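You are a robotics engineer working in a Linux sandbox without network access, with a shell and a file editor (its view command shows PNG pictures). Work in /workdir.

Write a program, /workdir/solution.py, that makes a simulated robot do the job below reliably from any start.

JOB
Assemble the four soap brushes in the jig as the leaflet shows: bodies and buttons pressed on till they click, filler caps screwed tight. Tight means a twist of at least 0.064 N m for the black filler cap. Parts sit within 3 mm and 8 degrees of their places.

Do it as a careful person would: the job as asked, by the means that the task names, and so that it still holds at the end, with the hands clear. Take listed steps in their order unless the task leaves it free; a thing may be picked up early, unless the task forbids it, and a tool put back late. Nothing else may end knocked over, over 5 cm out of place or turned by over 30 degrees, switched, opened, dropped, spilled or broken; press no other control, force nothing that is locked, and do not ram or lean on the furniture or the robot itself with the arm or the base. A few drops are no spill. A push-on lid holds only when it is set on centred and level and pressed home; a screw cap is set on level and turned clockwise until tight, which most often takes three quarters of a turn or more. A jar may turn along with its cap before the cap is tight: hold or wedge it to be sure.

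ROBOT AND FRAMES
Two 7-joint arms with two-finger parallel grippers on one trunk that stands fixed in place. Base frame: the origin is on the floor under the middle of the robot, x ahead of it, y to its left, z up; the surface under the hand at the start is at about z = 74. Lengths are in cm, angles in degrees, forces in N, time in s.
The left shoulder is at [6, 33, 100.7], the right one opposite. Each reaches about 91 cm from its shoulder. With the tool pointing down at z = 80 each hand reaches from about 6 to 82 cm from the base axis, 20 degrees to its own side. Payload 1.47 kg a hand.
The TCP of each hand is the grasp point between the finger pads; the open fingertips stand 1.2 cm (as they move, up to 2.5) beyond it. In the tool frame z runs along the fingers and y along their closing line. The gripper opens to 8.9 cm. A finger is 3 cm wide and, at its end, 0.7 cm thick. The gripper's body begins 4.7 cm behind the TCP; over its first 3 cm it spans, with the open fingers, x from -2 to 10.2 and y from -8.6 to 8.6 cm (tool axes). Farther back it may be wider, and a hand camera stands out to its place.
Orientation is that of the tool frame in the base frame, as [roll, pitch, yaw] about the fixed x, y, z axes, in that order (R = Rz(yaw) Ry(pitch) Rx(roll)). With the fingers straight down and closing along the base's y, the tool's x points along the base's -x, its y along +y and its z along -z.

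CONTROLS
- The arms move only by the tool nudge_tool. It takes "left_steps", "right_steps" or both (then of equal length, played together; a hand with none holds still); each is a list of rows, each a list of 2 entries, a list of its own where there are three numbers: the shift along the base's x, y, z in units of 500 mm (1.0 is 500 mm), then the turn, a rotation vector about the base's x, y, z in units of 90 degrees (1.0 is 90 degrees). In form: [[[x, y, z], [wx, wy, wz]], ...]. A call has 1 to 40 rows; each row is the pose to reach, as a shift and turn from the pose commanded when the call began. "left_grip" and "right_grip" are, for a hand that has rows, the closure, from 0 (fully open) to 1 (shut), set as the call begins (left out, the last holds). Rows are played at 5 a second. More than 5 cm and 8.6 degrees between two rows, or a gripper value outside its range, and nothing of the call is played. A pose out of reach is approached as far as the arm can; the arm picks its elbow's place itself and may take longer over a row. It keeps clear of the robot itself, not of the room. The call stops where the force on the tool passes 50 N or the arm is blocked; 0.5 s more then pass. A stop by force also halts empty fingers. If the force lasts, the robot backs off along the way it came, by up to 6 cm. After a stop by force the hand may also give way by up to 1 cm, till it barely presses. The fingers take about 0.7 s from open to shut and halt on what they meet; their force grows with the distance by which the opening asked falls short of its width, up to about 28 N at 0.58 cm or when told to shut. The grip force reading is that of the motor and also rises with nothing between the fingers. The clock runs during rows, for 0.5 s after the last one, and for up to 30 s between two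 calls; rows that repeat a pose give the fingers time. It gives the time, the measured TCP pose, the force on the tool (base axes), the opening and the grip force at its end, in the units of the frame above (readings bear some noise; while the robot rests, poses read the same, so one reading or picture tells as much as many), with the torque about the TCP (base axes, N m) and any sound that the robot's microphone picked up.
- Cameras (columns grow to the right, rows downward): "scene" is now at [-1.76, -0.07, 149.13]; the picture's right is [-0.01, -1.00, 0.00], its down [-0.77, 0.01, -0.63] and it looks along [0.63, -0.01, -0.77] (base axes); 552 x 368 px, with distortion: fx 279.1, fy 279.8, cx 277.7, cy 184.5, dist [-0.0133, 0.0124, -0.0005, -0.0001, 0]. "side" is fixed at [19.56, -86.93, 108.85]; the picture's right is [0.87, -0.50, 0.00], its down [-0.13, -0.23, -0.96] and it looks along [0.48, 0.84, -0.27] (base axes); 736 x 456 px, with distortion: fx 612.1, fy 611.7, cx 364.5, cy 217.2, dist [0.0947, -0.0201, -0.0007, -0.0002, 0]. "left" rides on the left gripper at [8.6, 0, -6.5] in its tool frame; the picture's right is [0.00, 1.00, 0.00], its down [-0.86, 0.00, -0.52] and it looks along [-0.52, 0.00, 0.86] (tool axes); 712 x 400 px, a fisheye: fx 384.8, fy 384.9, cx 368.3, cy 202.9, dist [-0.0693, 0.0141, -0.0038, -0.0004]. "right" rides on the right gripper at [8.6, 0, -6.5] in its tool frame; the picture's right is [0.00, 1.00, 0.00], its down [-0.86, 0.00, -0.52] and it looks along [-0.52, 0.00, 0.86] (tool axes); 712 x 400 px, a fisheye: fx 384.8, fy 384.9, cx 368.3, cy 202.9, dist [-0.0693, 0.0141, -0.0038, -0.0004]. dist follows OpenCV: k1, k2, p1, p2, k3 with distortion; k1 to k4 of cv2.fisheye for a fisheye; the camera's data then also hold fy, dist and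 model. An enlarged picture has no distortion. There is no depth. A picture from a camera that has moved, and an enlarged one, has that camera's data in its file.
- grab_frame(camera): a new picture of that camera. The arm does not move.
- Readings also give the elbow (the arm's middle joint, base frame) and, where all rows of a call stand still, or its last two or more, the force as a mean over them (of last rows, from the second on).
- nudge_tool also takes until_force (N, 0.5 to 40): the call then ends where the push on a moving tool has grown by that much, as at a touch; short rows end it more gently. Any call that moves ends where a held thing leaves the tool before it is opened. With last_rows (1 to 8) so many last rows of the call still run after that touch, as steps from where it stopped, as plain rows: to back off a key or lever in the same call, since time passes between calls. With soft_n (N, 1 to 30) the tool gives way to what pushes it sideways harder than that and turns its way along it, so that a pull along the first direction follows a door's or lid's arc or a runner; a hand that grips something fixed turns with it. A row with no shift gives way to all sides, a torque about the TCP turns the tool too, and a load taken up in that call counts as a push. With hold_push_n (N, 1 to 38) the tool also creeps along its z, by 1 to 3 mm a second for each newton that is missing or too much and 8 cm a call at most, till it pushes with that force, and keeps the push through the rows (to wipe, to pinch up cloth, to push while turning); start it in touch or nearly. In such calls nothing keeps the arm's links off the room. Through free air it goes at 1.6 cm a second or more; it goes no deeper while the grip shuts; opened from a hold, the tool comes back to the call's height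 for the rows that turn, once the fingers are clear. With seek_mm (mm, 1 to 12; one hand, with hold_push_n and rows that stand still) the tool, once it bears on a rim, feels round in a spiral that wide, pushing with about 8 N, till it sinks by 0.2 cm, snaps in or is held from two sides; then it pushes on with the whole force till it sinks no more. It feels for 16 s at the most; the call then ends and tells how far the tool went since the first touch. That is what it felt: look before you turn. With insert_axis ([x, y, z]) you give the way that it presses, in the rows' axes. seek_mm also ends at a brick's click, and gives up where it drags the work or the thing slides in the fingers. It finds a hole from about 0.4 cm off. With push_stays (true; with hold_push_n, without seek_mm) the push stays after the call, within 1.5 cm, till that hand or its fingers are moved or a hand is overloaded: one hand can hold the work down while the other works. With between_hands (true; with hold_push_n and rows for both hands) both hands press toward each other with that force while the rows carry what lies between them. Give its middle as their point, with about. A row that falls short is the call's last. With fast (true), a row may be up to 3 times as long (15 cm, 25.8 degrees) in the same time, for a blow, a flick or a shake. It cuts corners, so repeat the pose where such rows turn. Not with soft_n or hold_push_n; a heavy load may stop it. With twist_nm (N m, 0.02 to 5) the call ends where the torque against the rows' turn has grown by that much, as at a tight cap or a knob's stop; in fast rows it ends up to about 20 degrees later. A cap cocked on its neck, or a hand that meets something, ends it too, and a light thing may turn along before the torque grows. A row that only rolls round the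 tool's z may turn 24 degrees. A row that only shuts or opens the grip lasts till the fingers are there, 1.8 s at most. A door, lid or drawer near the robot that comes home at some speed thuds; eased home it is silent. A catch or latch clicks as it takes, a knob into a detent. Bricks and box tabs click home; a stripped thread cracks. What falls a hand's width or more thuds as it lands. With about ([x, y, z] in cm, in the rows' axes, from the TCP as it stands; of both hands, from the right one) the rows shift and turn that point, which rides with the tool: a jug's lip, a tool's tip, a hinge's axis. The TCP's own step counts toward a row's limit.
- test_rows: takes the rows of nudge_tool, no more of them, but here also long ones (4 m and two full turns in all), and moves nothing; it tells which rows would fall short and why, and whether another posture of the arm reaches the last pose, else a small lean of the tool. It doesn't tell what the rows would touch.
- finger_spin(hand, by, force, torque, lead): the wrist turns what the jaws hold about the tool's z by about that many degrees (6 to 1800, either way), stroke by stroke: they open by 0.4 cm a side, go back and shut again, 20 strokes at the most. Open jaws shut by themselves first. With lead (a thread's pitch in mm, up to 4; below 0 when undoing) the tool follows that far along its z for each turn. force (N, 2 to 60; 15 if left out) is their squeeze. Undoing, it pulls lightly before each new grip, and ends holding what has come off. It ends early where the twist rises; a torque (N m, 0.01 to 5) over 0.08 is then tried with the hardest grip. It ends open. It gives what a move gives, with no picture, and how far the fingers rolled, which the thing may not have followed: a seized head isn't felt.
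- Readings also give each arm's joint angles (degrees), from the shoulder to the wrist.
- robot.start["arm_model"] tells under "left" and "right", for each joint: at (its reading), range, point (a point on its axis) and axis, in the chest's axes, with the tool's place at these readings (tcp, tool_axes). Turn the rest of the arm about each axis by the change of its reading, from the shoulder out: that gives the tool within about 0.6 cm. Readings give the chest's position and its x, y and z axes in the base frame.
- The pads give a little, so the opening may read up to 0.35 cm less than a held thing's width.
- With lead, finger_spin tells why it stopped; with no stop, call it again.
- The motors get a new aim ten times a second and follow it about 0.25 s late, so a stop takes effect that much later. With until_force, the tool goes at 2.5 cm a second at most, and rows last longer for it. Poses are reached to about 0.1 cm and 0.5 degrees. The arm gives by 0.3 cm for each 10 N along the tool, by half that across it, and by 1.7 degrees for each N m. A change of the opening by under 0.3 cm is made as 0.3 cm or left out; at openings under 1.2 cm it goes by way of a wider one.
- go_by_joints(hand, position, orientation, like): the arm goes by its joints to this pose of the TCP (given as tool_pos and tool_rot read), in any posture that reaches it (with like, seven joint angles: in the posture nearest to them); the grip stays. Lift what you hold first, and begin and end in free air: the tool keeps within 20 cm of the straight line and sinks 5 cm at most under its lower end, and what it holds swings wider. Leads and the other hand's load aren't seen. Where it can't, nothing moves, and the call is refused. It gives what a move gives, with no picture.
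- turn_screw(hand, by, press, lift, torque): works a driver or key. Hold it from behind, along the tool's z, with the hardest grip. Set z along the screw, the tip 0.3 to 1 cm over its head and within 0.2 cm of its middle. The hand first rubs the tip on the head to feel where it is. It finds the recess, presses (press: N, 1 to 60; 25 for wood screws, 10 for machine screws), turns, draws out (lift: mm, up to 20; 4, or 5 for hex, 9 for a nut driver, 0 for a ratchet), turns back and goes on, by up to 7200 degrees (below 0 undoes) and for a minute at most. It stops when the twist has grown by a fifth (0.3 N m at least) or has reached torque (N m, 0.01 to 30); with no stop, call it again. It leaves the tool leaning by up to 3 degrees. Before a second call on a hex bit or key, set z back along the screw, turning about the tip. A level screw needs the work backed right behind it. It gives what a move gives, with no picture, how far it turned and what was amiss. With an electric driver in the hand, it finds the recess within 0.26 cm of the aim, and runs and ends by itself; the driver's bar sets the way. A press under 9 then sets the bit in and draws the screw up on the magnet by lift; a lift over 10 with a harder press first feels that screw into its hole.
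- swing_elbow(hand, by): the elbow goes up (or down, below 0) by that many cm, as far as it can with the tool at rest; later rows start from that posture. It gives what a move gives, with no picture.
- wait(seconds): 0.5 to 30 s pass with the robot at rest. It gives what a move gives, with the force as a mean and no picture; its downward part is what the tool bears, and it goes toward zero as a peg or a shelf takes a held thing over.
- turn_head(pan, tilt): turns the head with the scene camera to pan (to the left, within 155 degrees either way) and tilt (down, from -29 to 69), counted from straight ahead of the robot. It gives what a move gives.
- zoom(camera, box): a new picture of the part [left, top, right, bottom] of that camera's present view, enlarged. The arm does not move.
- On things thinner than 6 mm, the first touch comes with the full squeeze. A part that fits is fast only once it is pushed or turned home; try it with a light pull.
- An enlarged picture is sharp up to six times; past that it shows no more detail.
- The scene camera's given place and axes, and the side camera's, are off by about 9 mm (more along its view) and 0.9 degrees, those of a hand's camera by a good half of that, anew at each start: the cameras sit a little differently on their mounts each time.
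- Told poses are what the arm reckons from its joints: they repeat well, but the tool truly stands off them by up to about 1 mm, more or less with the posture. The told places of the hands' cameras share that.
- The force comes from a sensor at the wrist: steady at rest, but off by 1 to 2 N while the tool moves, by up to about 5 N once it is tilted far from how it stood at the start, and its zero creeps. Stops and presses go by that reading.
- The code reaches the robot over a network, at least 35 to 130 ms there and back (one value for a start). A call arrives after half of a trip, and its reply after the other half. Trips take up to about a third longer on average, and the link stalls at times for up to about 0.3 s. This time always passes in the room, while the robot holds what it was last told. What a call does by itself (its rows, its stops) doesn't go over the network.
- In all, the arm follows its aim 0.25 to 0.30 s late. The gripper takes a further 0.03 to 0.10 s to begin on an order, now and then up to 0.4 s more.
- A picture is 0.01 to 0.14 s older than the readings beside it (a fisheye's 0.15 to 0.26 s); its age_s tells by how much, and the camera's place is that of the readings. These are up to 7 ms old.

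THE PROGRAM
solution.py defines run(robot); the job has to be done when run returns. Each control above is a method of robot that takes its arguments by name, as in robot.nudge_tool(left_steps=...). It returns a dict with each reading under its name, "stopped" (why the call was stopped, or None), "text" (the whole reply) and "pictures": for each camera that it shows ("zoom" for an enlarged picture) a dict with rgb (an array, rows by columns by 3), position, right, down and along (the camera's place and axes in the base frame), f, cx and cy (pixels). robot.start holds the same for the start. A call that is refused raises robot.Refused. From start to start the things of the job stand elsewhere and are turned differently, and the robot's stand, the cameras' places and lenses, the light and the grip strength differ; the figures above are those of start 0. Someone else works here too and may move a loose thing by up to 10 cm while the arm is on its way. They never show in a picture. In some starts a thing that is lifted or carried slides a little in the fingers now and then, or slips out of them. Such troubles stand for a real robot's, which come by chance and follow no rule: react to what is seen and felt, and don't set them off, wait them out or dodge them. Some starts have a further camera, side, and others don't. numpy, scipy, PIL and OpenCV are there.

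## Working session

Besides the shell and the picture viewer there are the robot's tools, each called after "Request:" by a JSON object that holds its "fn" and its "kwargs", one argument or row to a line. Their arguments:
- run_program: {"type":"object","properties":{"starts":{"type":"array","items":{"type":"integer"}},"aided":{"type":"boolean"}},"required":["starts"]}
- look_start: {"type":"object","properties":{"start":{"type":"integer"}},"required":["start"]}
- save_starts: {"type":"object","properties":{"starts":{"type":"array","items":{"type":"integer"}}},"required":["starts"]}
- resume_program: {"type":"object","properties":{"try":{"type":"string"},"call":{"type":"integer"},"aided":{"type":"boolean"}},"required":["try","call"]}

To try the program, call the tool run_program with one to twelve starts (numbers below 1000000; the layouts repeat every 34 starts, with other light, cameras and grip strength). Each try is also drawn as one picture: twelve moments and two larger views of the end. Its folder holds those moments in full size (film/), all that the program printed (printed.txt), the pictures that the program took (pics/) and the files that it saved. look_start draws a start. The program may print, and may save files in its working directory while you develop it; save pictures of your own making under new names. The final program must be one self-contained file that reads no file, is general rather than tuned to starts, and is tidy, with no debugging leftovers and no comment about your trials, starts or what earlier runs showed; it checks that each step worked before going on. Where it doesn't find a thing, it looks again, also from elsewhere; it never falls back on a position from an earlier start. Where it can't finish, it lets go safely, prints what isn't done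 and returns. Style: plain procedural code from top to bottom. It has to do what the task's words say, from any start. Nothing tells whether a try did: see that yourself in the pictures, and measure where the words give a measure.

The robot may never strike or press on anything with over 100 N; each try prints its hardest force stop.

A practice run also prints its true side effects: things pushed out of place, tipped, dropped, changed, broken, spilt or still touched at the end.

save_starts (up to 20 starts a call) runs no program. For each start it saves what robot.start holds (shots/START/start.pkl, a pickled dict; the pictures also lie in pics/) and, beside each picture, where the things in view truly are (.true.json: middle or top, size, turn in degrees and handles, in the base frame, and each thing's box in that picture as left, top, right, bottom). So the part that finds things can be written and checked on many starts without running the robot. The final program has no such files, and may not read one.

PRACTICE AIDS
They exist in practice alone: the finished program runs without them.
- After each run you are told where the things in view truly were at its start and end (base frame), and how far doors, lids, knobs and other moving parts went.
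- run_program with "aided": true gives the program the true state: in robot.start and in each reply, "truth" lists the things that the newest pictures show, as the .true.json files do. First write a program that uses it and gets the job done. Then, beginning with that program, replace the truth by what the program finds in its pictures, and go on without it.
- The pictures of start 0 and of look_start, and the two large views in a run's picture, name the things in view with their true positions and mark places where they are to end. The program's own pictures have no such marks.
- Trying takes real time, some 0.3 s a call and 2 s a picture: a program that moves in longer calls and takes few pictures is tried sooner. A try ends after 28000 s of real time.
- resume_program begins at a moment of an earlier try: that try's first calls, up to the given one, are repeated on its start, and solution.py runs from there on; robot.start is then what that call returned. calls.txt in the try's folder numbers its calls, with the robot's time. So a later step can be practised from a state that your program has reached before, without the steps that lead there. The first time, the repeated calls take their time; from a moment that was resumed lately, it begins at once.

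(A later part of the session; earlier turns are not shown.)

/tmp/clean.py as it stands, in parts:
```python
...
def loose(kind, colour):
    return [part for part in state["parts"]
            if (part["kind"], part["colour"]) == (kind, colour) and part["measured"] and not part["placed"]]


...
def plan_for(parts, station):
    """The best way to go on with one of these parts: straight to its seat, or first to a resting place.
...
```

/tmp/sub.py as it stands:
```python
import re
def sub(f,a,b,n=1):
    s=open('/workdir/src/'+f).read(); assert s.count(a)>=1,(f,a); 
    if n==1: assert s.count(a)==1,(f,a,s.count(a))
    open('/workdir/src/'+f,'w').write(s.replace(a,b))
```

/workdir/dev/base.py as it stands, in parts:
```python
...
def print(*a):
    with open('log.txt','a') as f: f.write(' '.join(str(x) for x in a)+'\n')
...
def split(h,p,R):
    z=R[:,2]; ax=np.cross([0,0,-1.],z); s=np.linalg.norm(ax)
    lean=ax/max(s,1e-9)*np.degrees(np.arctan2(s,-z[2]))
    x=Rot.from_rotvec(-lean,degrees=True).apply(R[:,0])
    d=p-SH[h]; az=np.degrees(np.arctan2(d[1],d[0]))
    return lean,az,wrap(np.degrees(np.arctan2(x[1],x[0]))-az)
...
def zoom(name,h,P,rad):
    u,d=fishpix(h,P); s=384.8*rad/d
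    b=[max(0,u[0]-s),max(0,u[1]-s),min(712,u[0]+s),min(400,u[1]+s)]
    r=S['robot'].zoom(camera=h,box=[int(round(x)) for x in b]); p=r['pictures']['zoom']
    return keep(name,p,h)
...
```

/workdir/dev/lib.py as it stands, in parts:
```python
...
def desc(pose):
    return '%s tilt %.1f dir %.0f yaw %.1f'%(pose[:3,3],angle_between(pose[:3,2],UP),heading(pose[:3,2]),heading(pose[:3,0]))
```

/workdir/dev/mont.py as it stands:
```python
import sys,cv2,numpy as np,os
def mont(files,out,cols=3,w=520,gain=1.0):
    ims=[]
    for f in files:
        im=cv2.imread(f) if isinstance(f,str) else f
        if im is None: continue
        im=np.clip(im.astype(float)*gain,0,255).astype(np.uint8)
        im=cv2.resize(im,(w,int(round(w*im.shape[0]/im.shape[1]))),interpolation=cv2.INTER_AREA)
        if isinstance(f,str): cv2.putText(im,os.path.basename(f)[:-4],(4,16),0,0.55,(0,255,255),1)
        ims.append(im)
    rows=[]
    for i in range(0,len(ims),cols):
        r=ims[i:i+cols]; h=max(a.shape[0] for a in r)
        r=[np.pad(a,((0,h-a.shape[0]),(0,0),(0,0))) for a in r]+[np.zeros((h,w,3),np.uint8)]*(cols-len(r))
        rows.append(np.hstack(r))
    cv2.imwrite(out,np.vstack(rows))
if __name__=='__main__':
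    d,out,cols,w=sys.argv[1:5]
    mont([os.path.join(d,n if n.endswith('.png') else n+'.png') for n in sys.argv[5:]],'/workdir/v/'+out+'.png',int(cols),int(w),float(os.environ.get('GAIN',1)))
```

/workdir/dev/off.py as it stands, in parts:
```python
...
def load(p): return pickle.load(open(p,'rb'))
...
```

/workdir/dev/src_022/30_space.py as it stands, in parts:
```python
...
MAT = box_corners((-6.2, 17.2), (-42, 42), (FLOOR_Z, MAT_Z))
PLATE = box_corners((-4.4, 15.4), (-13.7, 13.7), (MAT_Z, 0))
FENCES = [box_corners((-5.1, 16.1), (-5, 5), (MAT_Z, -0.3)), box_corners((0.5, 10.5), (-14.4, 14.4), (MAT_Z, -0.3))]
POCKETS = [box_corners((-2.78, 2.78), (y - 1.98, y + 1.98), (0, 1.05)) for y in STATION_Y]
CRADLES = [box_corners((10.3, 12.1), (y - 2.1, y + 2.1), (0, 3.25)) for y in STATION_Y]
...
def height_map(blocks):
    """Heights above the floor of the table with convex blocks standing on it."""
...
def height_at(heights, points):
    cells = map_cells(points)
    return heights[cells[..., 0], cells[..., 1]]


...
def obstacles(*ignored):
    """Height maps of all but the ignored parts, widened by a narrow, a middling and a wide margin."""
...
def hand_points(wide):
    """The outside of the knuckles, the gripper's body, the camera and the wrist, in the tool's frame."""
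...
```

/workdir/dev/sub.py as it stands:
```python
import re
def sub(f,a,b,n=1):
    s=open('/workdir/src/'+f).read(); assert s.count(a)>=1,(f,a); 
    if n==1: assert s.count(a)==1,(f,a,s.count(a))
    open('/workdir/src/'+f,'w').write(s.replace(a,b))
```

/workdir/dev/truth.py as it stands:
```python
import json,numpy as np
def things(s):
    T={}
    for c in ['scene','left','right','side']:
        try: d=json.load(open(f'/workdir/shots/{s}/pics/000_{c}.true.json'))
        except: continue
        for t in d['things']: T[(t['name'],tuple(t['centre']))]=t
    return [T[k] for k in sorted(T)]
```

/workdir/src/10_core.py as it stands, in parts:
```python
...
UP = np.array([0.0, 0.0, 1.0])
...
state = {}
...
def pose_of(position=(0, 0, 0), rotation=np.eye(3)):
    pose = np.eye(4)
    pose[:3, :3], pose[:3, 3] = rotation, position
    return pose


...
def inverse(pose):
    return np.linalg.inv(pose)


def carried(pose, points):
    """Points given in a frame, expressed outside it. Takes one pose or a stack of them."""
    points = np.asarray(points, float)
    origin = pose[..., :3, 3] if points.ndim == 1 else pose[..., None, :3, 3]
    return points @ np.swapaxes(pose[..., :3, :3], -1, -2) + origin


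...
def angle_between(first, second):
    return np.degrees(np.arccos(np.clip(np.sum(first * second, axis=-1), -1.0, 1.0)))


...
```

```bash
cd /workdir; grep -h -B1 HARD runs/027_start{24,27,33,58,62,67,92,95}/log.txt | grep -E 'STOP' | cut -c1-190 | sed 's/^ *[0-9.]* #[0-9]* *//' | sed 's/[0-9.]\+/N/g' | sort | uniq -c; grep -n -B3 -A3 'HARD.*press_home>push' runs/027_start27/log.txt | cut -c1-220; sed -n 1,200p src/60_hands.py | sed -n '/^def grip/,/^def carry/p'
```

```text
      3 STOP nudge_tool stopped in row N (left hand): the force on the tool passed its limit at N N (the readings are from after the stop); the commanded pose is now the mea
      9 STOP nudge_tool stopped in row N (left hand): the held thing left the tool; the commanded pose is now the measured one
     12 STOP nudge_tool stopped in row N (right hand): the held thing left the tool; the commanded pose is now the measured one
525- 914.7 #550      push [66.92 14.32 82.86] [ 0.1 -0.6  0.4] room 0.61 False
526- 915.7 #551      push [66.93 14.28 82.75] [ 0.4 -0.5  1.3] room 0.50 False
527- 915.7 #552       STOP nudge_tool stopped in row 1 (left hand): the held thing left the tool; the commanded pose is now the measured one
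528: 915.7 #552       HARD run>run>fit_part>fit_part>press_home>push>play>command [('left', [66.9, 14.39, 82.77], [179.8, 0.2, -14.8], [0.5, -0.2, 0.3], [0.03, 0.04, 0.01])] clock: 916.9 | left_tool_pos: [66.9, 14.39, 82
529- 916.9 #552 pressed left 22 [ 0.5 -0.7  1. ] height 0.02 False | body [71.6, 14.5, 79.7] tilt 0 yaw 0.0
530- 916.9 #552      push [66.9  14.39 82.77] [ 0.5 -0.7  1. ] room 0.52 False
531- 918.3 #553      push [66.95 14.34 82.76] [-1.4 -0.4  5.3] room 0.51 False
def grip(plan):
    """Shuts the fingers on a part, after checking from just above that it is still there. Returns if it is held."""
    hand, part = plan["hand"], plan["part"]
    if travel(hand, lifted(plan["pick"], HOVER), width=plan["opening"] + 1, settle=2):
        log("NO WAY to pick", state["reply"]["stopped"], tool_pose(hand)[:3, 3], reading(hand, "joint angles"))
        part["failed"].append((hand, plan["pick"]))
        return False
    model = model_of(part["kind"], part["colour"])
    view = picture_of(hand, (model, part["pose"]))
    pose, share = fit_near(view, model, part["pose"], (0.5, 0.5, 0), (0.15, 0.3, 0.02, 0.3, 0.3, 2),
                           level_axes(plan["pick"]))
    log("hover", part["kind"], hand, desc(pose), "moved", pose[:3, 3] - part["pose"][:3, 3], "share", share, versus(part, pose))
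    if share < 0.6 or DUMP_ALL: dump("hover", views=[view], part=part, things=[(model, part["pose"])], fits=[pose])  # DEV
    if share < 0.5:
        before = middle_of(part)
        find_again(part)
        if np.linalg.norm(middle_of(part) - before) < 0.3:
            part["failed"].append((hand, plan["pick"]))
        return False
    goal = pose @ inverse(part["pose"]) @ plan["pick"]
    part["failed"].append((hand, goal))
    move(hand, lifted(goal, HOVER - 0.5), width=plan["opening"], settle=1)
    tare(hand)
    blocked = play(hand, between(hand, state["aim"][hand], goal, step=0.5) + [goal], until_force=6)
    log("down", bool(blocked), tool_pose(hand)[:3, 3] - goal[:3, 3], load_on(hand)[0])
    if not blocked or tool_pose(hand)[2, 3] < goal[2, 3] + 0.1:
        grasp = inverse(tool_pose(hand)) @ goal @ inverse(plan["hold"])
        part["grasp"] = shifted(grasp, [0, -carried(grasp, plan["point"])[1], 0])
        set_width(hand, 0)
        log("shut", reading(hand, "width"), reading(hand, "finger_force"), load_on(hand)[0])
        if holding(plan):
            return True
    log("GRIP FAILED")
    let_go(hand, plan["opening"])
    find_again(part, 1.7)
    return False


def carry(plan, goal):
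```

```bash
cd /workdir; for s in 27 61 95; do echo == $s; awk '/PLAN pad 1/{pl=$6" "$8" "$9" tool "$(NF-11)" "$(NF-10)" ... "$(NF-2)" "$(NF-1)" "$NF} /CHECKPOINT body/{exit} / down /{if(pl!="")print pl, "|", $4,$5,$6,$7,$8; pl=""} /limit/{print "   50N"}' runs/027_start$s/log.txt | cut -c1-120 | tail -12; done; sed -n 1,60p dev/lib.py
```

```text
== 27
left 19.58 True tool 75.82] tool ... [-0.9 0. 2.36] | True [-0.03 -0.01 0.67] [
right 21.31 True tool 75.82] tool ... [-0.9 0. 2.36] | True [-0.04 -0.03 0.94] [-1.7
   50N
left 24.04 False tool 75.82] tool ... [0. 0. 1.91] | True [-0.07 -0.06 0.72] [
right 24.29 True tool 75.82] tool ... [-0.9 0. 2.36] | True [-0.07 0.03 0.94] [
   50N
left 25.60 True tool 75.82] tool ... [-0.9 0. 2.36] | True [ 0.05 -0.12 0.77]
right 27.31 True tool 75.82] tool ... [-0.9 0. 2.36] | True [-0.1 0.08 0.9 ]
left 28.57 True tool 75.82] tool ... [-0.9 0. 2.36] | True [-0.08 -0.05 0.54] [-0.4
right 30.30 True tool 75.82] tool ... [-0.9 0. 2.36] | True [-0.18 -0.01 0.73] [-0.11
left 31.58 True tool 75.82] tool ... [-0.9 0. 2.36] | True [-0.04 -0.17 0.66] [
left 32.11 True tool 75.82] tool ... [-1.2 0. 2.36] | False [ 0.02 -0.06 -0.01]
== 61
   50N
right 30.58 True tool 75.84] tool ... [-0.9 0. 2.36] | True [-0.06 0.03 0.95] [-0.68
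left 31.69 True tool 75.84] tool ... [-0.9 0. 2.36] | True [ 0.02 -0.14 0.86]
right 33.17 True tool 75.84] tool ... [-0.9 0. 2.36] | True [-0.07 0.1 1.03] [-0.19
left 34.59 True tool 75.84] tool ... [-0.9 0. 2.36] | True [-0.04 -0.07 0.76] [
right 36.58 True tool 75.84] tool ... [-0.9 0. 2.36] | True [-0.05 0.1 0.93] [-0.19
left 37.68 True tool 75.84] tool ... [-0.9 0. 2.36] | True [-0.02 -0.09 0.82] [
right 39.55 True tool 75.84] tool ... [-0.9 0. 2.36] | True [-0.04 0.01 1.01] [-0.19
left 40.68 True tool 75.84] tool ... [-0.9 0. 2.36] | True [-0.05 -0.11 0.71] [
right 42.56 True tool 75.84] tool ... [-0.9 0. 2.36] | True [-0.12 0.22 0.94] [0.34
left 43.90 False tool 75.84] tool ... [0.6 0. 2.21] | False [ 0.07 -0.03 -0.02]
left 0.47 True tool 75.84] tool ... [0. 0. 1.91] | False [ 0.02 0. -0.02]
== 95
right 8.95 True tool 75.85] tool ... [-0.9 0. 2.36] | True [0.01 0.07 1.13] [-0.3
left 10.65 True tool 75.85] tool ... [-0.9 0. 2.36] | True [-0.02 0.02 0.66] [
right 12.41 True tool 75.85] tool ... [-0.9 0. 2.36] | True [-0.01 0.06 1.09] [
left 13.67 True tool 75.85] tool ... [-0.9 0. 2.36] | True [-0.03 -0.02 0.66] [-0.3
right 15.36 True tool 75.85] tool ... [-0.9 0. 2.36] | True [-0.04 0.08 1.01] [0.11
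left 16.69 True tool 75.85] tool ... [-0.9 0. 2.36] | True [ 0.01 -0.05 0.62]
right 18.35 True tool 75.85] tool ... [-0.9 0. 2.36] | True [-0.08 0. 0.97] [
left 19.67 True tool 75.85] tool ... [-0.9 0. 2.36] | True [-0.03 -0.07 0.54] [
right 21.41 True tool 75.85] tool ... [-0.9 0. 2.36] | True [0.01 0.09 1.07] [-0.09
   50N
left 22.66 True tool 75.85] tool ... [-0.9 0. 2.36] | True [-0.01 -0.04 0.63] [
left 24.15 True tool 75.85] tool ... [-1.2 0. 2.36] | False [-0.01 0.02 -0.01] [-0.8
import sys,glob,os,pickle,time; sys.path.insert(0,'/workdir/dev')
from mont import mont
from truth import things
for _f in sorted(glob.glob('/workdir/src/[0-9]*.py')): exec(compile(open(_f).read(),_f,'exec'))
np.set_printoptions(precision=2, suppress=True, linewidth=200)
def log(*a): pass
def load(f):
    d=pickle.load(open(f,'rb'))
    for v in d['views']: v['image']=cv2.imdecode(v['image'],1).astype(np.float32)*v['white']
    for p in d['state'].get('parts',[]): p.setdefault('measured',False); p['colour']=ROUND.get(p['kind'],p['colour'])
    if 'part' in d: d['part']['colour']=ROUND.get(d['part']['kind'],d['part']['colour'])
    state.update(d['state']); state.setdefault('busy',None); state.setdefault('leaflet end',-29.0)
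    state['ground']=height_map([carried(state['bench'],b) for b in (MAT,PLATE)])
    state['lowest ground']=cv2.erode(state['ground'],np.ones((9,9)))
    return d
def bgr(v,g=1.2): return np.uint8(np.clip(v['image'][...,::-1]*g,0,255)).copy()
def overlay(v,shape,pose,im=None,col=(0,0,255),crop=None,size=400):
    im=bgr(v) if im is None else im
    pts,px,n,w=visible_edges(v,shape,pose); px=px[w>1e-4]
    if crop:
        c=project(v,crop[0]); s=size/2/(crop[1]*magnification(v,crop[0]))
        M=np.float32([[s,0,size/2-s*c[0]],[0,s,size/2-s*c[1]]]); im=cv2.warpAffine(im,M,(size,size),flags=cv2.INTER_CUBIC); px=px*s+M[:,2]
    for q in px: cv2.circle(im,(int(round(q[0]*16)),int(round(q[1]*16))),16,col,-1,cv2.LINE_AA,4)
    return im
def desc(pose):
    return '%s tilt %.1f dir %.0f yaw %.1f'%(pose[:3,3],angle_between(pose[:3,2],UP),heading(pose[:3,2]),heading(pose[:3,0]))
```

```bash
cd /workdir; python - <<'P'
import json,glob,os
d='runs/026_start24'
calls=[l.split() for l in open(d+'/calls.txt')]
pc=[c for c in calls if c[3] in('zoom','grab_frame')]
fs=sorted(glob.glob(d+'/pics/*.json'))[4:]
fs=[f for f in sorted(glob.glob(d+'/pics/*.json')) if not os.path.basename(f).startswith('000')]
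print(len(pc),len(fs))
out=[]
for c,f in zip(pc,fs):
    j=json.load(open(f)); p=j['position']
    out.append('%s#%s:%s'%(os.path.basename(f)[:3],c[0],'HEAD' if p[2]>140 else '%.0f,%.0f,%.0f'%tuple(p)))
print('  '.join(out[40:]))
P
```

```text
142 142
107#92:72,-29,92  109#94:62,-19,91  110#96:75,-2,93  112#98:60,-28,90  114#100:52,-19,89  116#102:48,-29,89  119#104:65,-26,91  121#106:61,-35,90  123#108:76,-29,93  126#110:72,-38,92  128#112:58,-30,92  130#114:54,-39,91  133#116:57,-35,91  135#118:52,-43,90  137#120:84,-37,91  139#122:69,-37,93  142#124:62,-39,91  144#126:57,-47,90  146#128:58,-43,90  148#134:52,-50,89  151#148:54,-12,90  153#150:54,-21,89  155#156:82,-6,91  162#171:57,8,93  177#173:62,8,93  179#179:77,-21,88  186#193:61,-5,89  201#195:65,-5,90  204#201:76,-24,88  210#217:61,14,89  225#220:65,14,90  227#221:84,-36,88  234#224:59,1,91  250#230:62,1,92  254#248:HEAD  255#265:HEAD  258#271:65,23,88  264#290:63,13,92  283#292:65,8,91  301#310:65,29,88  307#312:63,0,92  327#314:65,-5,91  329#317:74,16,88  348#318:83,29,101  351#321:64,28,101  353#323:76,39,101  357#325:HEAD  358#327:HEAD  361#329:83,29,99  363#331:65,28,100  366#342:76,39,100  368#343:51,-1,97  371#346:34,-5,99  373#348:43,3,85  384#350:HEAD  385#356:HEAD  389#374:50,-1,97  391#392:34,-4,99  393#398:43,3,85  399#417:64,7,90  418#433:66,1,90  436#434:65,36,88  443#437:63,20,92  462#443:65,15,91  478#458:HEAD  479#478:HEAD  483#484:67,-12,88  489#499:60,13,92  504#517:64,12,93  525#523:63,-38,88  531#542:59,11,92  546#560:62,14,93  565#566:71,-17,88  571#584:60,4,92  591#601:64,6,93  609#602:59,-29,88  615#605:60,-3,92  633#611:64,-1,93  651#630:HEAD  652#648:HEAD  655#654:66,-25,87  661#674:59,18,92  681#689:63,21,93  699#695:64,-18,87  705#717:59,11,92  726#733:62,14,92  741#739:60,-42,86  747#758:60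,3,92  769#761:64,6,93  786#762:51,-18,86  792#765:60,-3,92  811#771:64,-1,92  814#832:HEAD  815#834:HEAD  819#840:64,-22,89  825#903:71,16,94  887#908:75,12,94  889#914:42,-23,86  896#974:71,10,92  960#976:75,5,93  965#982:58,-35,88  971#1044:68,5,93
```

```bash
cd /workdir; python - <<'P'
import glob,cv2,numpy as np,os
d='runs/026_start24/pics/'
tiles=[]
for n in [329,348,351,353,357,358,361,363,366,368,371,373,384,385,389,391,393,399]:
    f=glob.glob(d+'%03d_*.png'%n)[0]; im=cv2.imread(f); s=300/max(im.shape[:2]); im=cv2.resize(im,None,fx=s,fy=s,interpolation=cv2.INTER_AREA)
    t=np.zeros((300,300,3),np.uint8); t[:im.shape[0],:im.shape[1]]=im; cv2.putText(t,str(n),(5,20),0,0.7,(0,255,255),2); tiles.append(t)
cv2.imwrite('v/s24.png',np.vstack([np.hstack(tiles[i:i+6]) for i in range(0,18,6)]))
P
sed -n 325,400p runs/026_start24/calls.txt | awk '{printf "%s:%s:%s ", $1,$2,substr($4,1,1)}'; echo; awk '/PLAN body 2/{p=1} p{print} /RESULT body 2/{exit}' runs/027_start24/log.txt | grep -vE 'mount|push|dump|stage' | cut -c1-170 | head -20
```

```text
325:563.9:z 326:591.3:n 327:591.4:z 328:595.0:n 329:595.1:z 330:605.6:n 331:605.7:z 332:606.8:n 333:608.7:n 334:610.3:n 335:611.2:n 336:612.4:n 337:613.2:n 338:614.4:n 339:616.4:n 340:619.3:n 341:621.4:g 342:621.4:z 343:621.6:z 344:623.6:g 345:626.9:n 346:626.9:z 347:630.5:n 348:630.6:z 349:641.2:n 350:641.2:z 351:642.3:n 352:644.2:n 353:645.8:n 354:646.8:n 355:650.0:n 356:650.0:z 357:652.0:n 358:654.2:n 359:654.9:n 360:655.7:n 361:656.5:n 362:657.3:n 363:658.1:n 364:658.9:n 365:659.6:n 366:660.4:n 367:661.2:n 368:662.0:n 369:662.8:n 370:663.6:n 371:664.4:n 372:665.4:n 373:667.3:n 374:667.4:z 375:669.3:n 376:670.2:n 377:671.0:n 378:672.4:n 379:673.7:n 380:674.5:n 381:675.3:n 382:676.1:n 383:676.8:n 384:677.6:n 385:678.4:n 386:679.2:n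 387:680.0:n 388:680.8:n 389:681.5:n 390:683.5:n 391:687.9:n 392:687.9:z 393:689.0:n 394:691.0:n 395:692.5:n 396:693.5:n 397:696.3:n 398:696.4:z 399:698.3:n 400:700.5:n 
 450.6 #293 PLAN body 2 left cost 5.44 False [73.08 29.74 75.9 ] tool 0.00 point [10.6  0.   1.2] in tool [0.   0.   1.91]
 456.0 #295 hover body left [72.73 35.11 74.9 ] tilt 0.1 dir 122 yaw -86.8 moved [-0.04  0.09  0.  ] share 0.83 | err [-0.17  0.07  0.01] true tilt 0 yaw -87.0
 459.1 #297 down False [-0.01  0.01 -0.04] [-0.3 -0.2 -0. ]
 460.2 #298 shut 2.99 28.0 [-0.1 -0.   0.6]
 461.2 #299 SET DOWN [33.93  5.92 74.03] tilt 0.1 dir 10 yaw -15.1 0.50
 479.8 #312 locate body pink left [39.11  4.53 75.1 ] 3 -> [34.03  5.87 74.14] tilt 0.8 dir -139 yaw -14.9 share 0.98 | err [-0.01 -0.02  0.18] true tilt 0 yaw -15.0
 493.2 #316 locate body pink left [39.14  4.5  75.  ] 1.70 -> [34.05  5.85 74.15] tilt 0.7 dir -153 yaw -15.0 share 0.96 | err [-0.   -0.04  0.2 ] true tilt 0 yaw -15.0
 493.2 #316 PLAN body 2 left cost 0.72 True [39.15  4.48 75.  ] tool 10.00 point [0.  0.  1.2] in tool [-0.    0.    1.88]
 503.7 #318 hover body left [33.94  5.83 74.  ] tilt 0.0 dir -25 yaw -14.9 moved [-0.09 -0.01  0.  ] share 0.82 | err [-0.09 -0.05 -0.01] true tilt 0 yaw -15.0
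 506.8 #320 down False [ 0.02 -0.08  0.02] [-0.1 -0.1 -0.1]
 507.9 #321 shut 3.4 28.1 [-0.2 -0.  -0.1]
 512.2 #324 in hand [54.06  6.72 82.32] tilt 0.2 dir -133 yaw 0.9 moved [ 0.03 -0.05 -0.09] share 0.75 | err [-0.09 -0.   -0.07] true tilt 0 yaw 1.0
 512.2 #324 support [56.23  1.32 76.05] tilt 0.0 dir -41 yaw 0.4 moved [ 0.16  0.03 -0.  ] share 0.78 | err [ 0.13  0.02 -0.05] true tilt 0 yaw 0.0
 516.4 #326   above | body [61.7, 1.3, 81.2] tilt 0 yaw 0.0
 525.8 #338 peck body (0, 0) height 0.00 gave way [-0.07 -0.02] 4.50
 533.4 #347 seated? [56.18  1.27 78.27] tilt 0.9 dir -27 yaw 0.5 off [ 0.01 -0.03  0.03] share 0.81 | err [-0.05  0.01 -0.1 ] true tilt 1 yaw 0.0
 544.1 #358 pressed left 22 [-4.   -0.91 20.7 ] height -0.02 False | body [61.6, 1.3, 79.7] tilt 1 yaw 0.0
 544.9 #360       HEARD heard: snap
 545.6 #360 pressed left 32 [-6.5   0.6  27.11] height -0.11 True | body [61.6, 1.3, 79.6] tilt 0 yaw 0.0
 548.4 #362 RESULT body 2 True
```

View /workdir/v/s24.png

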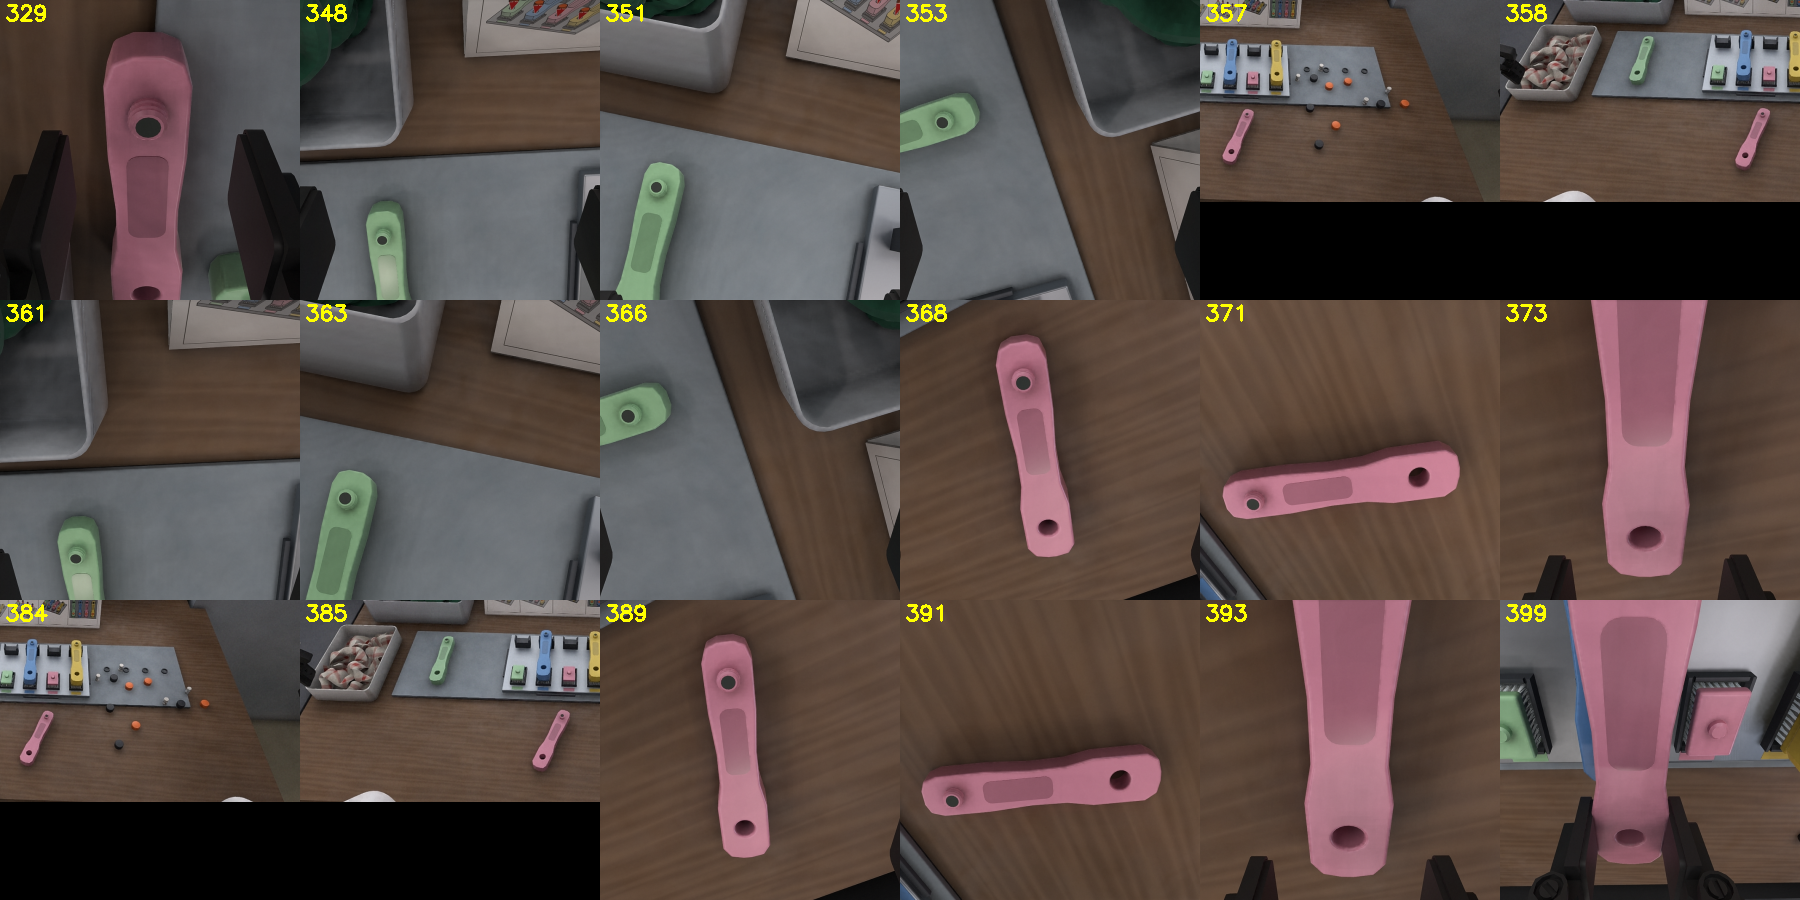

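```bash
cd /workdir; sed -n 288,312p runs/026_start24/calls.txt | awk '{printf "%s:%s:%s ", $1,$2,substr($4,1,1)}'; echo; sed -n 293,312p runs/027_start24/calls.txt | awk '{printf "%s:%s:%s ", $1,$2,substr($4,1,1)}'; echo; sed -n '/^def carry/,/^def push/p;/^def set_down/,$p' src/60_hands.py; sed -n '/^def hand_points/,/^def clearance/p' src/30_space.py; sed -n '/^def pick_options/,/^def seat_options/p' src/50_plan.py; grep -n '"failed"\|failed=' src/*.py | cut -c1-150
```

```text
288:449.5:n 289:451.4:n 290:451.5:z 291:456.8:n 292:456.8:z 293:457.9:n 294:459.9:n 295:460.9:n 296:461.9:n 297:466.2:n 298:470.6:n 299:471.4:n 300:472.2:n 301:473.0:n 302:473.8:n 303:474.6:n 304:475.3:n 305:476.1:n 306:476.9:n 307:477.9:n 308:479.9:n 309:483.8:n 310:483.8:z 311:486.5:n 312:486.5:z 
293:450.6:z 294:456.0:n 295:456.0:z 296:457.1:n 297:459.1:n 298:460.2:n 299:461.2:n 300:465.7:n 301:466.5:n 302:467.3:n 303:468.1:n 304:468.8:n 305:469.6:n 306:470.6:n 307:471.6:n 308:473.6:n 309:476.1:n 310:476.1:z 311:479.8:n 312:479.8:z 
def carry(plan, goal):
    """Takes the held part to a pose of the tool. Returns whether it got there."""
    for _ in range(2):
        stopped = holding(plan) and travel(plan["hand"], goal, load=plan["part"], settle=2)
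        if stopped: log("CARRY stopped", stopped[:60], tool_pose(plan["hand"])[:3, 3] - goal[:3, 3], reading(plan["hand"], "joint angles"))  # DEV
        if stopped != "fell short":
            break
    return not stopped and holding(plan)


def descend(hand, goal):
    """Goes down to a pose unless it touches something on the way. Returns why it stopped, if it did."""
    return play(hand, between(hand, state["aim"][hand], goal, step=0.5) + [goal] * 2, until_force=8)


def push(hand, force, lowest):
def set_down(plan):
    """Puts the held part on a free place of the table and measures how it has come to lie."""
    hand, part = plan["hand"], plan["part"]
    goal, cost = resting_place(hand, part, inverse(part["grasp"]), plan["width"], plan["seat costs"])
    log("SET DOWN", desc(goal @ part["grasp"]), cost)
    if not (np.isfinite(cost) and carry(plan, shifted(goal, 0.6 * UP))):
        goal = plan["pick"]
        carry(plan, shifted(goal, 0.6 * UP))
    if not holding(plan):
        return lose(plan)
    tare(hand)
    push(hand, 3, goal[2, 3] - 0.4)
    part.update(pose=tool_pose(hand) @ part["grasp"], relays=part["relays"] + 1, failed=[])
    let_go(hand, plan["width"] + (FINGER_GAP if abs(goal[2, 1]) > 0.3 else 2.5))
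    find_again(part, 3)
def hand_points(wide):
    """The outside of the knuckles, the gripper's body, the camera and the wrist, in the tool's frame."""
    points = [[x, y, z] for z, out in ((-1.2, 2.7), (-3, 4.2)) for x in (-1.9, 1.9)
              for y in np.linspace(-wide / 2 - out, wide / 2 + out, 7)]
    points += [[x, y, z] for z in (-4.7, -7.7) for x in (-2, 2) for y in np.linspace(-1, 1, 9) * (4.6 + wide / 2)]
    points += [[x, y, z] for z in (-4.7, -8) for x in (6, 10.2) for y in (-3, -1, 1, 3)]
    points += [[-5.9, y, z] for y in (-1.8, 1.8) for z in (-8, -12)]
    return np.vstack([points, disc_corners(3.9, (-9, -12)), disc_corners(5.5, (-15,)), disc_corners(6.5, (-20,))])


def clearance(poses, points, heights):
def pick_options(hand, part, holds, widths):
    """For each hold, the best pose to take a part with, its cost and the opening to come with.

    Poses like failed ones cost more. A pad that is hard to get at may be taken askew: the fingers turn it.
    """
    maps, own_map, poses, costs, gaps = obstacles(part), obstacles()[1], [], [], []
    for skew in (0, 14, -14, 28, -28) if part["kind"] == "pad" else (0,):
        gap = FINGER_GAP + abs(skew) * 0.075
        poses.append(part["pose"] @ pose_of(rotation=turn("z", skew)) @ SPINS[part["kind"]] @ holds[:, None])
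        askew = np.where(widths < 4, 1 + abs(skew) / 10, np.inf)[:, None] if skew else 0
        costs.append(pose_costs(hand, poses[-1], widths, maps, own_map, gap) + askew)
        gaps += [gap] * len(SPINS[part["kind"]])
    poses, costs = np.concatenate(poses, axis=1), np.concatenate(costs, axis=1)
    for failed_hand, failed in part["failed"]:
        costs += 3 * (failed_hand == hand) * ramp(np.sum(poses[..., :3, :3] * failed[:3, :3], axis=(-1, -2)), 2.5, 3)
    best = costs.argmin(1)
    return poses[np.arange(len(holds)), best], costs.min(1), widths + np.array(gaps)[best]


def seat_options(hand, part, seat, holds, widths):
src/45_stock.py:13:            "measured": False, "placed": False, "failed": [], "relays": 0, "presses": 0}
src/50_plan.py:83:    for failed_hand, failed in part["failed"]:
src/60_hands.py:62:        part["failed"].append((hand, plan["pick"]))
src/60_hands.py:74:            part["failed"].append((hand, plan["pick"]))
src/60_hands.py:77:    part["failed"].append((hand, goal))
src/60_hands.py:189:    part.update(pose=tool_pose(hand) @ part["grasp"], relays=part["relays"] + 1, failed=[])
src/62_rake.py:70:    part.update(pose=shifted(part["pose"], 0.8 * way), failed=[])
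```

```bash
cd /workdir; cat > solution.py <<'P'
def run(robot):
    print(robot.start["stopped"])
    print(robot.start["text"][:700])
    robot.grab_frame(camera="left")
    robot.zoom(camera="scene", box=[150, 120, 400, 300])
P
```

```text
(no output)
```

Request:
{"fn": "resume_program", "kwargs": {
  "try": "026_start24",
  "call": 297
}}

```text
start 24: the program ran to its end; ended at 466 s after 2 calls; force stops 1, the hardest at 54 N; side effects: sb body pink is still touched; picture: runs/028_start24/film.png
truly, at the start (base frame, cm): green bristle pad middle [69.5, -29.5, 76.2], turned 131.0 degrees; pump plunger middle [58.3, -11.9, 76.1], turned -104.0 degrees; blue bristle pad middle [77.2, -7.3, 75.3], turned 103.0 degrees; pump plunger middle [62.5, -19.1, 76.1], turned -145.0 degrees; pink bristle pad middle [74.8, -36.9, 75.9], turned -83.0 degrees; pump plunger middle [50.5, -30.2, 76.1], turned -9.0 degrees; yellow bristle pad middle [68.5, -20.8, 76.2], turned -90.0 degrees; pump plunger middle [54.5, -37.4, 76.1], turned -166.0 degrees; green brush body middle [61.3, 35.7, 76.3], turned -90.0 degrees; orange button middle [55.9, -20.9, 75.5], turned -15.0 degrees; black filler cap middle [37.3, -16.3, 74.7], turned 74.0 degrees; blue brush body middle [61.3, 23.7, 76.3], turned -90.0 degrees; orange button middle [43.2, -21.4, 74.6], turned -68.0 degrees; black filler cap middle [48.6, -14.9, 74.7], turned 145.0 degrees; pink brush body middle [73.1, 29.7, 76.3], turned -177.0 degrees; orange button middle [57.8, -26.6, 75.5], turned -90.0 degrees
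truly, at the end (base frame, cm): green bristle pad middle [56.0, 14.5, 77.4], turned 90.0 degrees; pump plunger middle [58.3, -11.9, 76.1], turned -104.0 degrees; blue bristle pad middle [56.1, 7.8, 77.4], turned 90.0 degrees; pump plunger middle [62.5, -19.1, 76.1], turned -145.0 degrees; pink bristle pad middle [56.1, 1.3, 77.4], turned -89.0 degrees; pump plunger middle [50.5, -30.2, 76.1], turned -9.0 degrees; yellow bristle pad middle [56.2, -5.4, 77.4], turned -91.0 degrees; pump plunger middle [54.5, -37.4, 76.1], turned -166.0 degrees; green brush body middle [61.3, 35.7, 76.3], turned -90.0 degrees; orange button middle [55.9, -20.9, 75.5], turned -15.0 degrees; black filler cap middle [37.3, -16.3, 74.7], turned 74.0 degrees; blue brush body middle [61.5, 7.8, 79.6], turned -89.0 degrees; orange button middle [43.2, -21.4, 74.6], turned -68.0 degrees; black filler cap middle [48.6, -14.9, 74.7], turned 145.0 degrees; pink brush body middle [39.0, 4.3, 75.4], turned -108.0 degrees; orange button middle [57.8, -26.6, 75.5], turned -90.0 degrees
stopped in row 19 (left hand): the force on the tool passed its limit at 54 N (the readings are from after the stop); the commanded pose is now the measured one
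clock: 466.2
left_tool_pos: [44.18, 3.14, 78.46]
left_tool_rot: [179.7, 0.0, -15.2]
left_contact_force: [-0.6, 0.3, 1.0]
left_mean force: [-12.21, 3.76, 31.99]
left_ft_torque: [-0.04, -0.07, -0.01]
left_width: 3.13
left_finger_force: 0.7
left_joint angles: [21.2, 20.3, 16.7, 125.1, -9.3, 35.7, 29.4]
left_elbow: [19.31, 26.19, 126.41]
right_tool_pos: [34.07, -47.84, 103.01]
right_tool_rot: [180.0, -9.9, -0.1]
right_contact_force: [0.1, 0.0, 0.5]
right_mean force: [-0.06, 0.11, 0.55]
right_ft_torque: [0.02, 0.02, 0.0]
right_width: 3.88
right_finger_force: 0.1
right_joint angles: [-31.3, -39.4, 0.0, 142.9, 5.5, 68.2, -33.0]
right_elbow: [-6.4, -25.41, 126.71]
left joints allow a turn about the
```

```bash
cd /workdir; cat > dev/seq.py <<'P'
import json,glob,os,sys
d='runs/'+sys.argv[1]
fs=[f for f in glob.glob(d+'/pics/*.json') if not os.path.basename(f).startswith('000')]
fs.sort(key=lambda f:int(os.path.basename(f).split('_')[0]))
out=[]
for f in fs:
    j=json.load(open(f)); p=j['position']; a=j['along']; n=int(os.path.basename(f).split('_')[0])
    import numpy as np
    R=np.array([j['right'],j['down'],j['along']]).T
    import cv2
    h,w=cv2.imread(f[:-5]+'.png').shape[:2]
    r=R@np.array([(w/2-j['cx'])/j['f'],(h/2-j['cy'])/j['f'],1]); q=np.array(p)+r*(76.5-p[2])/r[2]
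    if n>=int(sys.argv[2]): out.append('%d:%s'%(n,'HEAD' if p[2]>140 else '%.0f,%.0f%s'%(q[0],q[1],'^' if p[2]>97 else '')))
print(' '.join(out))
P
python dev/seq.py 026_start28 140; echo; python dev/seq.py 026_start33 140
```

```text
140:69,-33 142:56,-36 145:55,-38 147:61,-37 149:60,-38 152:78,-16 154:78,-17 157:78,-10 163:51,12 178:56,13 180:67,-21 187:50,19 205:56,19 207:77,-16 223:44,-2 226:44,-4 228:44,-2 230:44,-3 236:43,-5 239:HEAD 240:HEAD 244:44,-2 246:44,-3 248:43,-4 256:56,-4 270:56,-0 273:70,-33 279:48,6 293:56,6 297:HEAD 298:HEAD 301:60,29 307:54,16 328:59,13 337:60,35 344:54,2 363:59,-1 379:60,41 385:54,22 406:59,19 423:61,47 430:62,9 450:60,7 469:HEAD 470:HEAD 473:52,-7 480:54,20 498:52,20 516:60,-12 522:54,14 541:53,13 562:50,-31 568:55,4 584:54,4 604:41,-24 610:54,-2 630:54,-2 648:HEAD 649:HEAD 652:51,-15 658:50,21 680:54,20 698:61,-37 705:52,8 728:54,11 746:45,-7 753:52,2 774:55,4 776:43,-16 782:51,-4 803:54,-2 807:HEAD 808:HEAD 811:56,-10 817:63,18 881:65,20 883:53,-22 894:HEAD 895:HEAD 898:64,10 900:64,10 902:64,10 907:63,-15 909:62,-17 911:62,-14 913:63,-21 916:62,-22 918:62,-20 920:63,-10 922:62,-11 924:62,-9 926:63,-27 928:62,-28 930:62,-26 935:78,34 937:79,33 939:79,34 941:37,-10 948:63,11 1011:64,14 1016:56,-37 1022:65,3 1087:66,5 1090:HEAD 1091:HEAD 1094:63,-21 1096:62,-22 1098:62,-20 1100:63,-15 1102:62,-16 1104:62,-14 1109:78,34 1111:79,33 1113:80,34 1118:63,-27 1120:62,-28 1122:62,-26 1125:63,-10 1127:62,-11 1129:62,-9 1134:64,10 1136:64,10 1138:62,9 1140:62,9 1192:54,8 1194:52,9 1196:55,11 1198:55,12 1200:56,11 1203:HEAD 1204:HEAD 1207:55,11 1209:55,12 1211:56,11 1213:78,34 1215:79,33 1217:80,34 1222:63,-21 1224:62,-22 1226:62,-20 1228:63,-15 1230:62,-17 1232:62,-14 1235:63,-10 1237:62,-11 1239:62,-9 1241:63,-27 1243:62,-28 1245:62,-26 1248:HEAD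 1249:HEAD 1252:63,-15 1254:62,-17 1256:62,-14 1258:63,-21 1260:62,-22 1262:62,-20 1264:63,-10 1266:62,-11 1268:62,-9 1273:78,34 1275:79,33 1278:80,34 1283:63,-27 1285:62,-28 1287:62,-26 1292:55,10 1294:54,10 1296:51,10 1298:53,12 1300:52,8 1302:63,8 1304:61,9 1306:56,9 1308:56,9 1351:52,9 1353:51,9 1355:53,9 1357:52,9 1359:53,9 1377:44,5 1379:42,4 1381:44,5 1383:42,4 1385:43,5 1400:44,9 1402:42,8 1405:45,8 1407:43,8 1409:44,8 1415:63,-1 1480:65,1

140:37,-34 142:68,-35 144:67,-36 147:54,-36 149:53,-37 151:60,-39 153:59,-40 156:67,-13 168:HEAD 169:HEAD 172:50,4 174:50,5 177:49,3 180:60,2 182:60,3 185:59,1 189:HEAD 190:HEAD 193:59,2 195:60,3 198:59,1 200:51,3^ 203:50,5 206:49,3 212:59,-21^ 214:58,-22 217:57,-20 220:59,-26^ 222:58,-27 225:58,-24 228:59,-14^ 230:58,-15 232:57,-13 235:59,-32^ 237:58,-34 239:58,-30 242:61,4^ 244:59,2 246:58,2 248:57,2 254:53,2 270:39,4 272:38,5 274:38,4 281:37,4 283:38,4 289:41,7 307:50,8 312:64,-21 318:43,-6 335:51,-5 337:67,-27 344:51,6 361:51,14 363:67,-35 369:43,1 383:51,1 387:HEAD 388:HEAD 391:54,24 402:HEAD 403:HEAD 406:58,23^ 408:55,22^ 410:54,23 417:49,11 428:49,11 447:53,8 462:55,29 474:HEAD 475:HEAD 478:57,29^ 480:55,29^ 482:53,29 488:47,-2 506:52,-6 509:55,35 515:49,17 533:53,14 550:58,43 557:57,3 578:56,2 595:HEAD 596:HEAD 599:53,-36 605:50,12 628:49,12 646:58,-23 652:50,5 670:49,5 689:54,-29 695:49,-1 713:49,-0 731:45,-29 738:49,-8 756:49,-7 774:HEAD 775:HEAD 778:53,-15 784:43,16 802:47,15 807:54,-21 813:47,3 834:49,6 850:44,-16 856:46,-1 874:49,-0 876:39,-32 882:45,-9 902:48,-7 905:HEAD 906:HEAD 909:46,-15 915:57,12 978:58,16 983:48,-22 989:60,4 1051:60,7 1053:58,-41 1060:60,-4 1121:60,-0 1123:31,-15 1129:60,-10 1193:60,-7
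```

```bash
cd /workdir; cp -r src dev/src_026; python - <<'P'
exec(open('/workdir/dev/sub.py').read())
sub('30_space.py',"""    points += [[-5.9, y, z] for y in (-1.8, 1.8) for z in (-8, -12)]
""","""    points += [[x, y, z] for y in (-1.8, 0, 1.8)
               for x, z in ((-2, -6.2), (-3.3, -8), (-4.6, -8), (-5.9, -8), (-5.9, -10), (-5.9, -12))]
""")
P
cat > dev/x21.py <<'P'
import sys; sys.path.insert(0,'/workdir/dev')
exec(open('/workdir/dev/lib.py').read())
def restore(f):
    s,_=pickle.load(open(f,'rb')); state.clear(); state.update(s)
    state['ground']=height_map([carried(state['bench'],b) for b in (MAT,PLATE)]); state['lowest ground']=cv2.erode(state['ground'],np.ones((9,9)))
if __name__=='__main__':
  restore('/workdir/runs/027_start27/c_pad1.pkl')
  print(state['bench'][:3,3])
  blocks=[carried(state['bench'],b) for b in [MAT,PLATE]+FENCES+POCKETS+CRADLES]
  raw=height_map(blocks)
  for pos,rot in (([85.78,1.52,78.56],[-179.5,-55.2,-2.7]),([85.82,1.35,78.68],[-179.8,-55.1,-2.6]),([85.88,1.15,78.99],[179.5,-55.1,12.2]),([85.85,1.26,78.87],[179.8,-54.4,11.7]),([85.65,1.43,77.76],[-179.5,-49.9,-2.5])):
    P=pose_of(pos,Rotation.from_euler('xyz',rot,degrees=True).as_matrix())
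    for name,hp in (('model',hand_points(5)),('dense',np.array([[x,y,-8] for x in np.arange(-5.9,-2,0.1) for y in np.arange(-1.8,1.9,0.3)]))):
        pts=carried(P,hp)
        for m in (raw,obstacles()[1]):
            c=pts[:,2]-height_at(m,pts); print(name,'%.2f'%c.min(),hp[c.argmin()],end='   ')
    print()
  for s in (27,61,95):
    restore('/workdir/runs/027_start%d/c_pad1.pkl'%s)
    parts=loose('pad','blue')
    for k in range(4):
        for p in state['parts']: p.setdefault('touches',[])
        pl=plan_for(parts,1)
        if pl is None: print(None); break
        print(s,pl['hand'],'%.1f'%pl['cost'],pl['direct'],desc(pl['pick']),'lean %.0f'%angle_between(pl['pick'][:3,2],-UP),pl['point'],pl['width'],pl['opening'],carried(inverse(pl['hold']),pl['point']))
        parts[0]['failed'].append((pl['hand'],pl['pick']))
P
python dev/x21.py; grep -h ' shut ' runs/02[457]_*/log.txt | awk '$4>0.5{print $5}' | sort -n | sed -n '1,3p;$p'
```

```text
[66.    4.55 76.07]
model 0.02 [-4.6  1.8 -8. ]   model 0.02 [-4.6  1.8 -8. ]   dense -0.47 [-5.2 -0.3 -8. ]   dense -1.04 [-5.9 -0.3 -8. ]   
model 0.16 [-4.6  1.8 -8. ]   model -0.90 [-5.9  0.  -8. ]   dense -0.41 [-5.3 -0.6 -8. ]   dense -0.91 [-5.9  0.6 -8. ]   
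model 0.46 [-4.6 -1.8 -8. ]   model -0.59 [-5.9  0.  -8. ]   dense -0.43 [-5.7  0.  -8. ]   dense -0.60 [-5.9 -1.2 -8. ]   
model 0.46 [-4.6 -1.8 -8. ]   model -0.59 [-5.9  0.  -8. ]   dense -0.35 [-5.6  0.  -8. ]   dense -0.60 [-5.9 -1.2 -8. ]   
model 0.06 [-4.6  1.8 -8. ]   model 0.06 [-4.6  1.8 -8. ]   dense -0.31 [-5.1 -0.3 -8. ]   dense -0.84 [-5.8 -1.5 -8. ]   
27 left 32.1 True [86.39  1.7  78.34] tilt 135.0 dir -16 yaw -16.3 lean 45 [0.   0.   1.85] 3.0 6.0 [-1.2   0.    2.36]
27 left 35.1 True [86.39  1.7  78.34] tilt 135.0 dir -16 yaw -16.3 lean 45 [0.   0.   1.85] 3.0 6.0 [-1.2   0.    2.36]
27 left 38.1 True [86.39  1.7  78.34] tilt 135.0 dir -16 yaw -16.3 lean 45 [0.   0.   1.85] 3.0 6.0 [-1.2   0.    2.36]
27 left 41.1 True [86.39  1.7  78.34] tilt 135.0 dir -16 yaw -16.3 lean 45 [0.   0.   1.85] 3.0 6.0 [-1.2   0.    2.36]
None
95 left 12.2 True [86.4   1.78 78.36] tilt 135.0 dir -16 yaw -16.4 lean 45 [0.   0.   1.85] 3.0 6.0 [-1.2   0.    2.36]
95 left 15.2 True [86.4   1.78 78.36] tilt 135.0 dir -16 yaw -16.4 lean 45 [0.   0.   1.85] 3.0 6.0 [-1.2   0.    2.36]
95 left 18.2 True [86.4   1.78 78.36] tilt 135.0 dir -16 yaw -16.4 lean 45 [0.   0.   1.85] 3.0 6.0 [-1.2   0.    2.36]
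95 left 21.2 True [86.4   1.78 78.36] tilt 135.0 dir -16 yaw -16.4 lean 45 [0.   0.   1.85] 3.0 6.0 [-1.2   0.    2.36]
26.9
26.9
27.0
28.7
```

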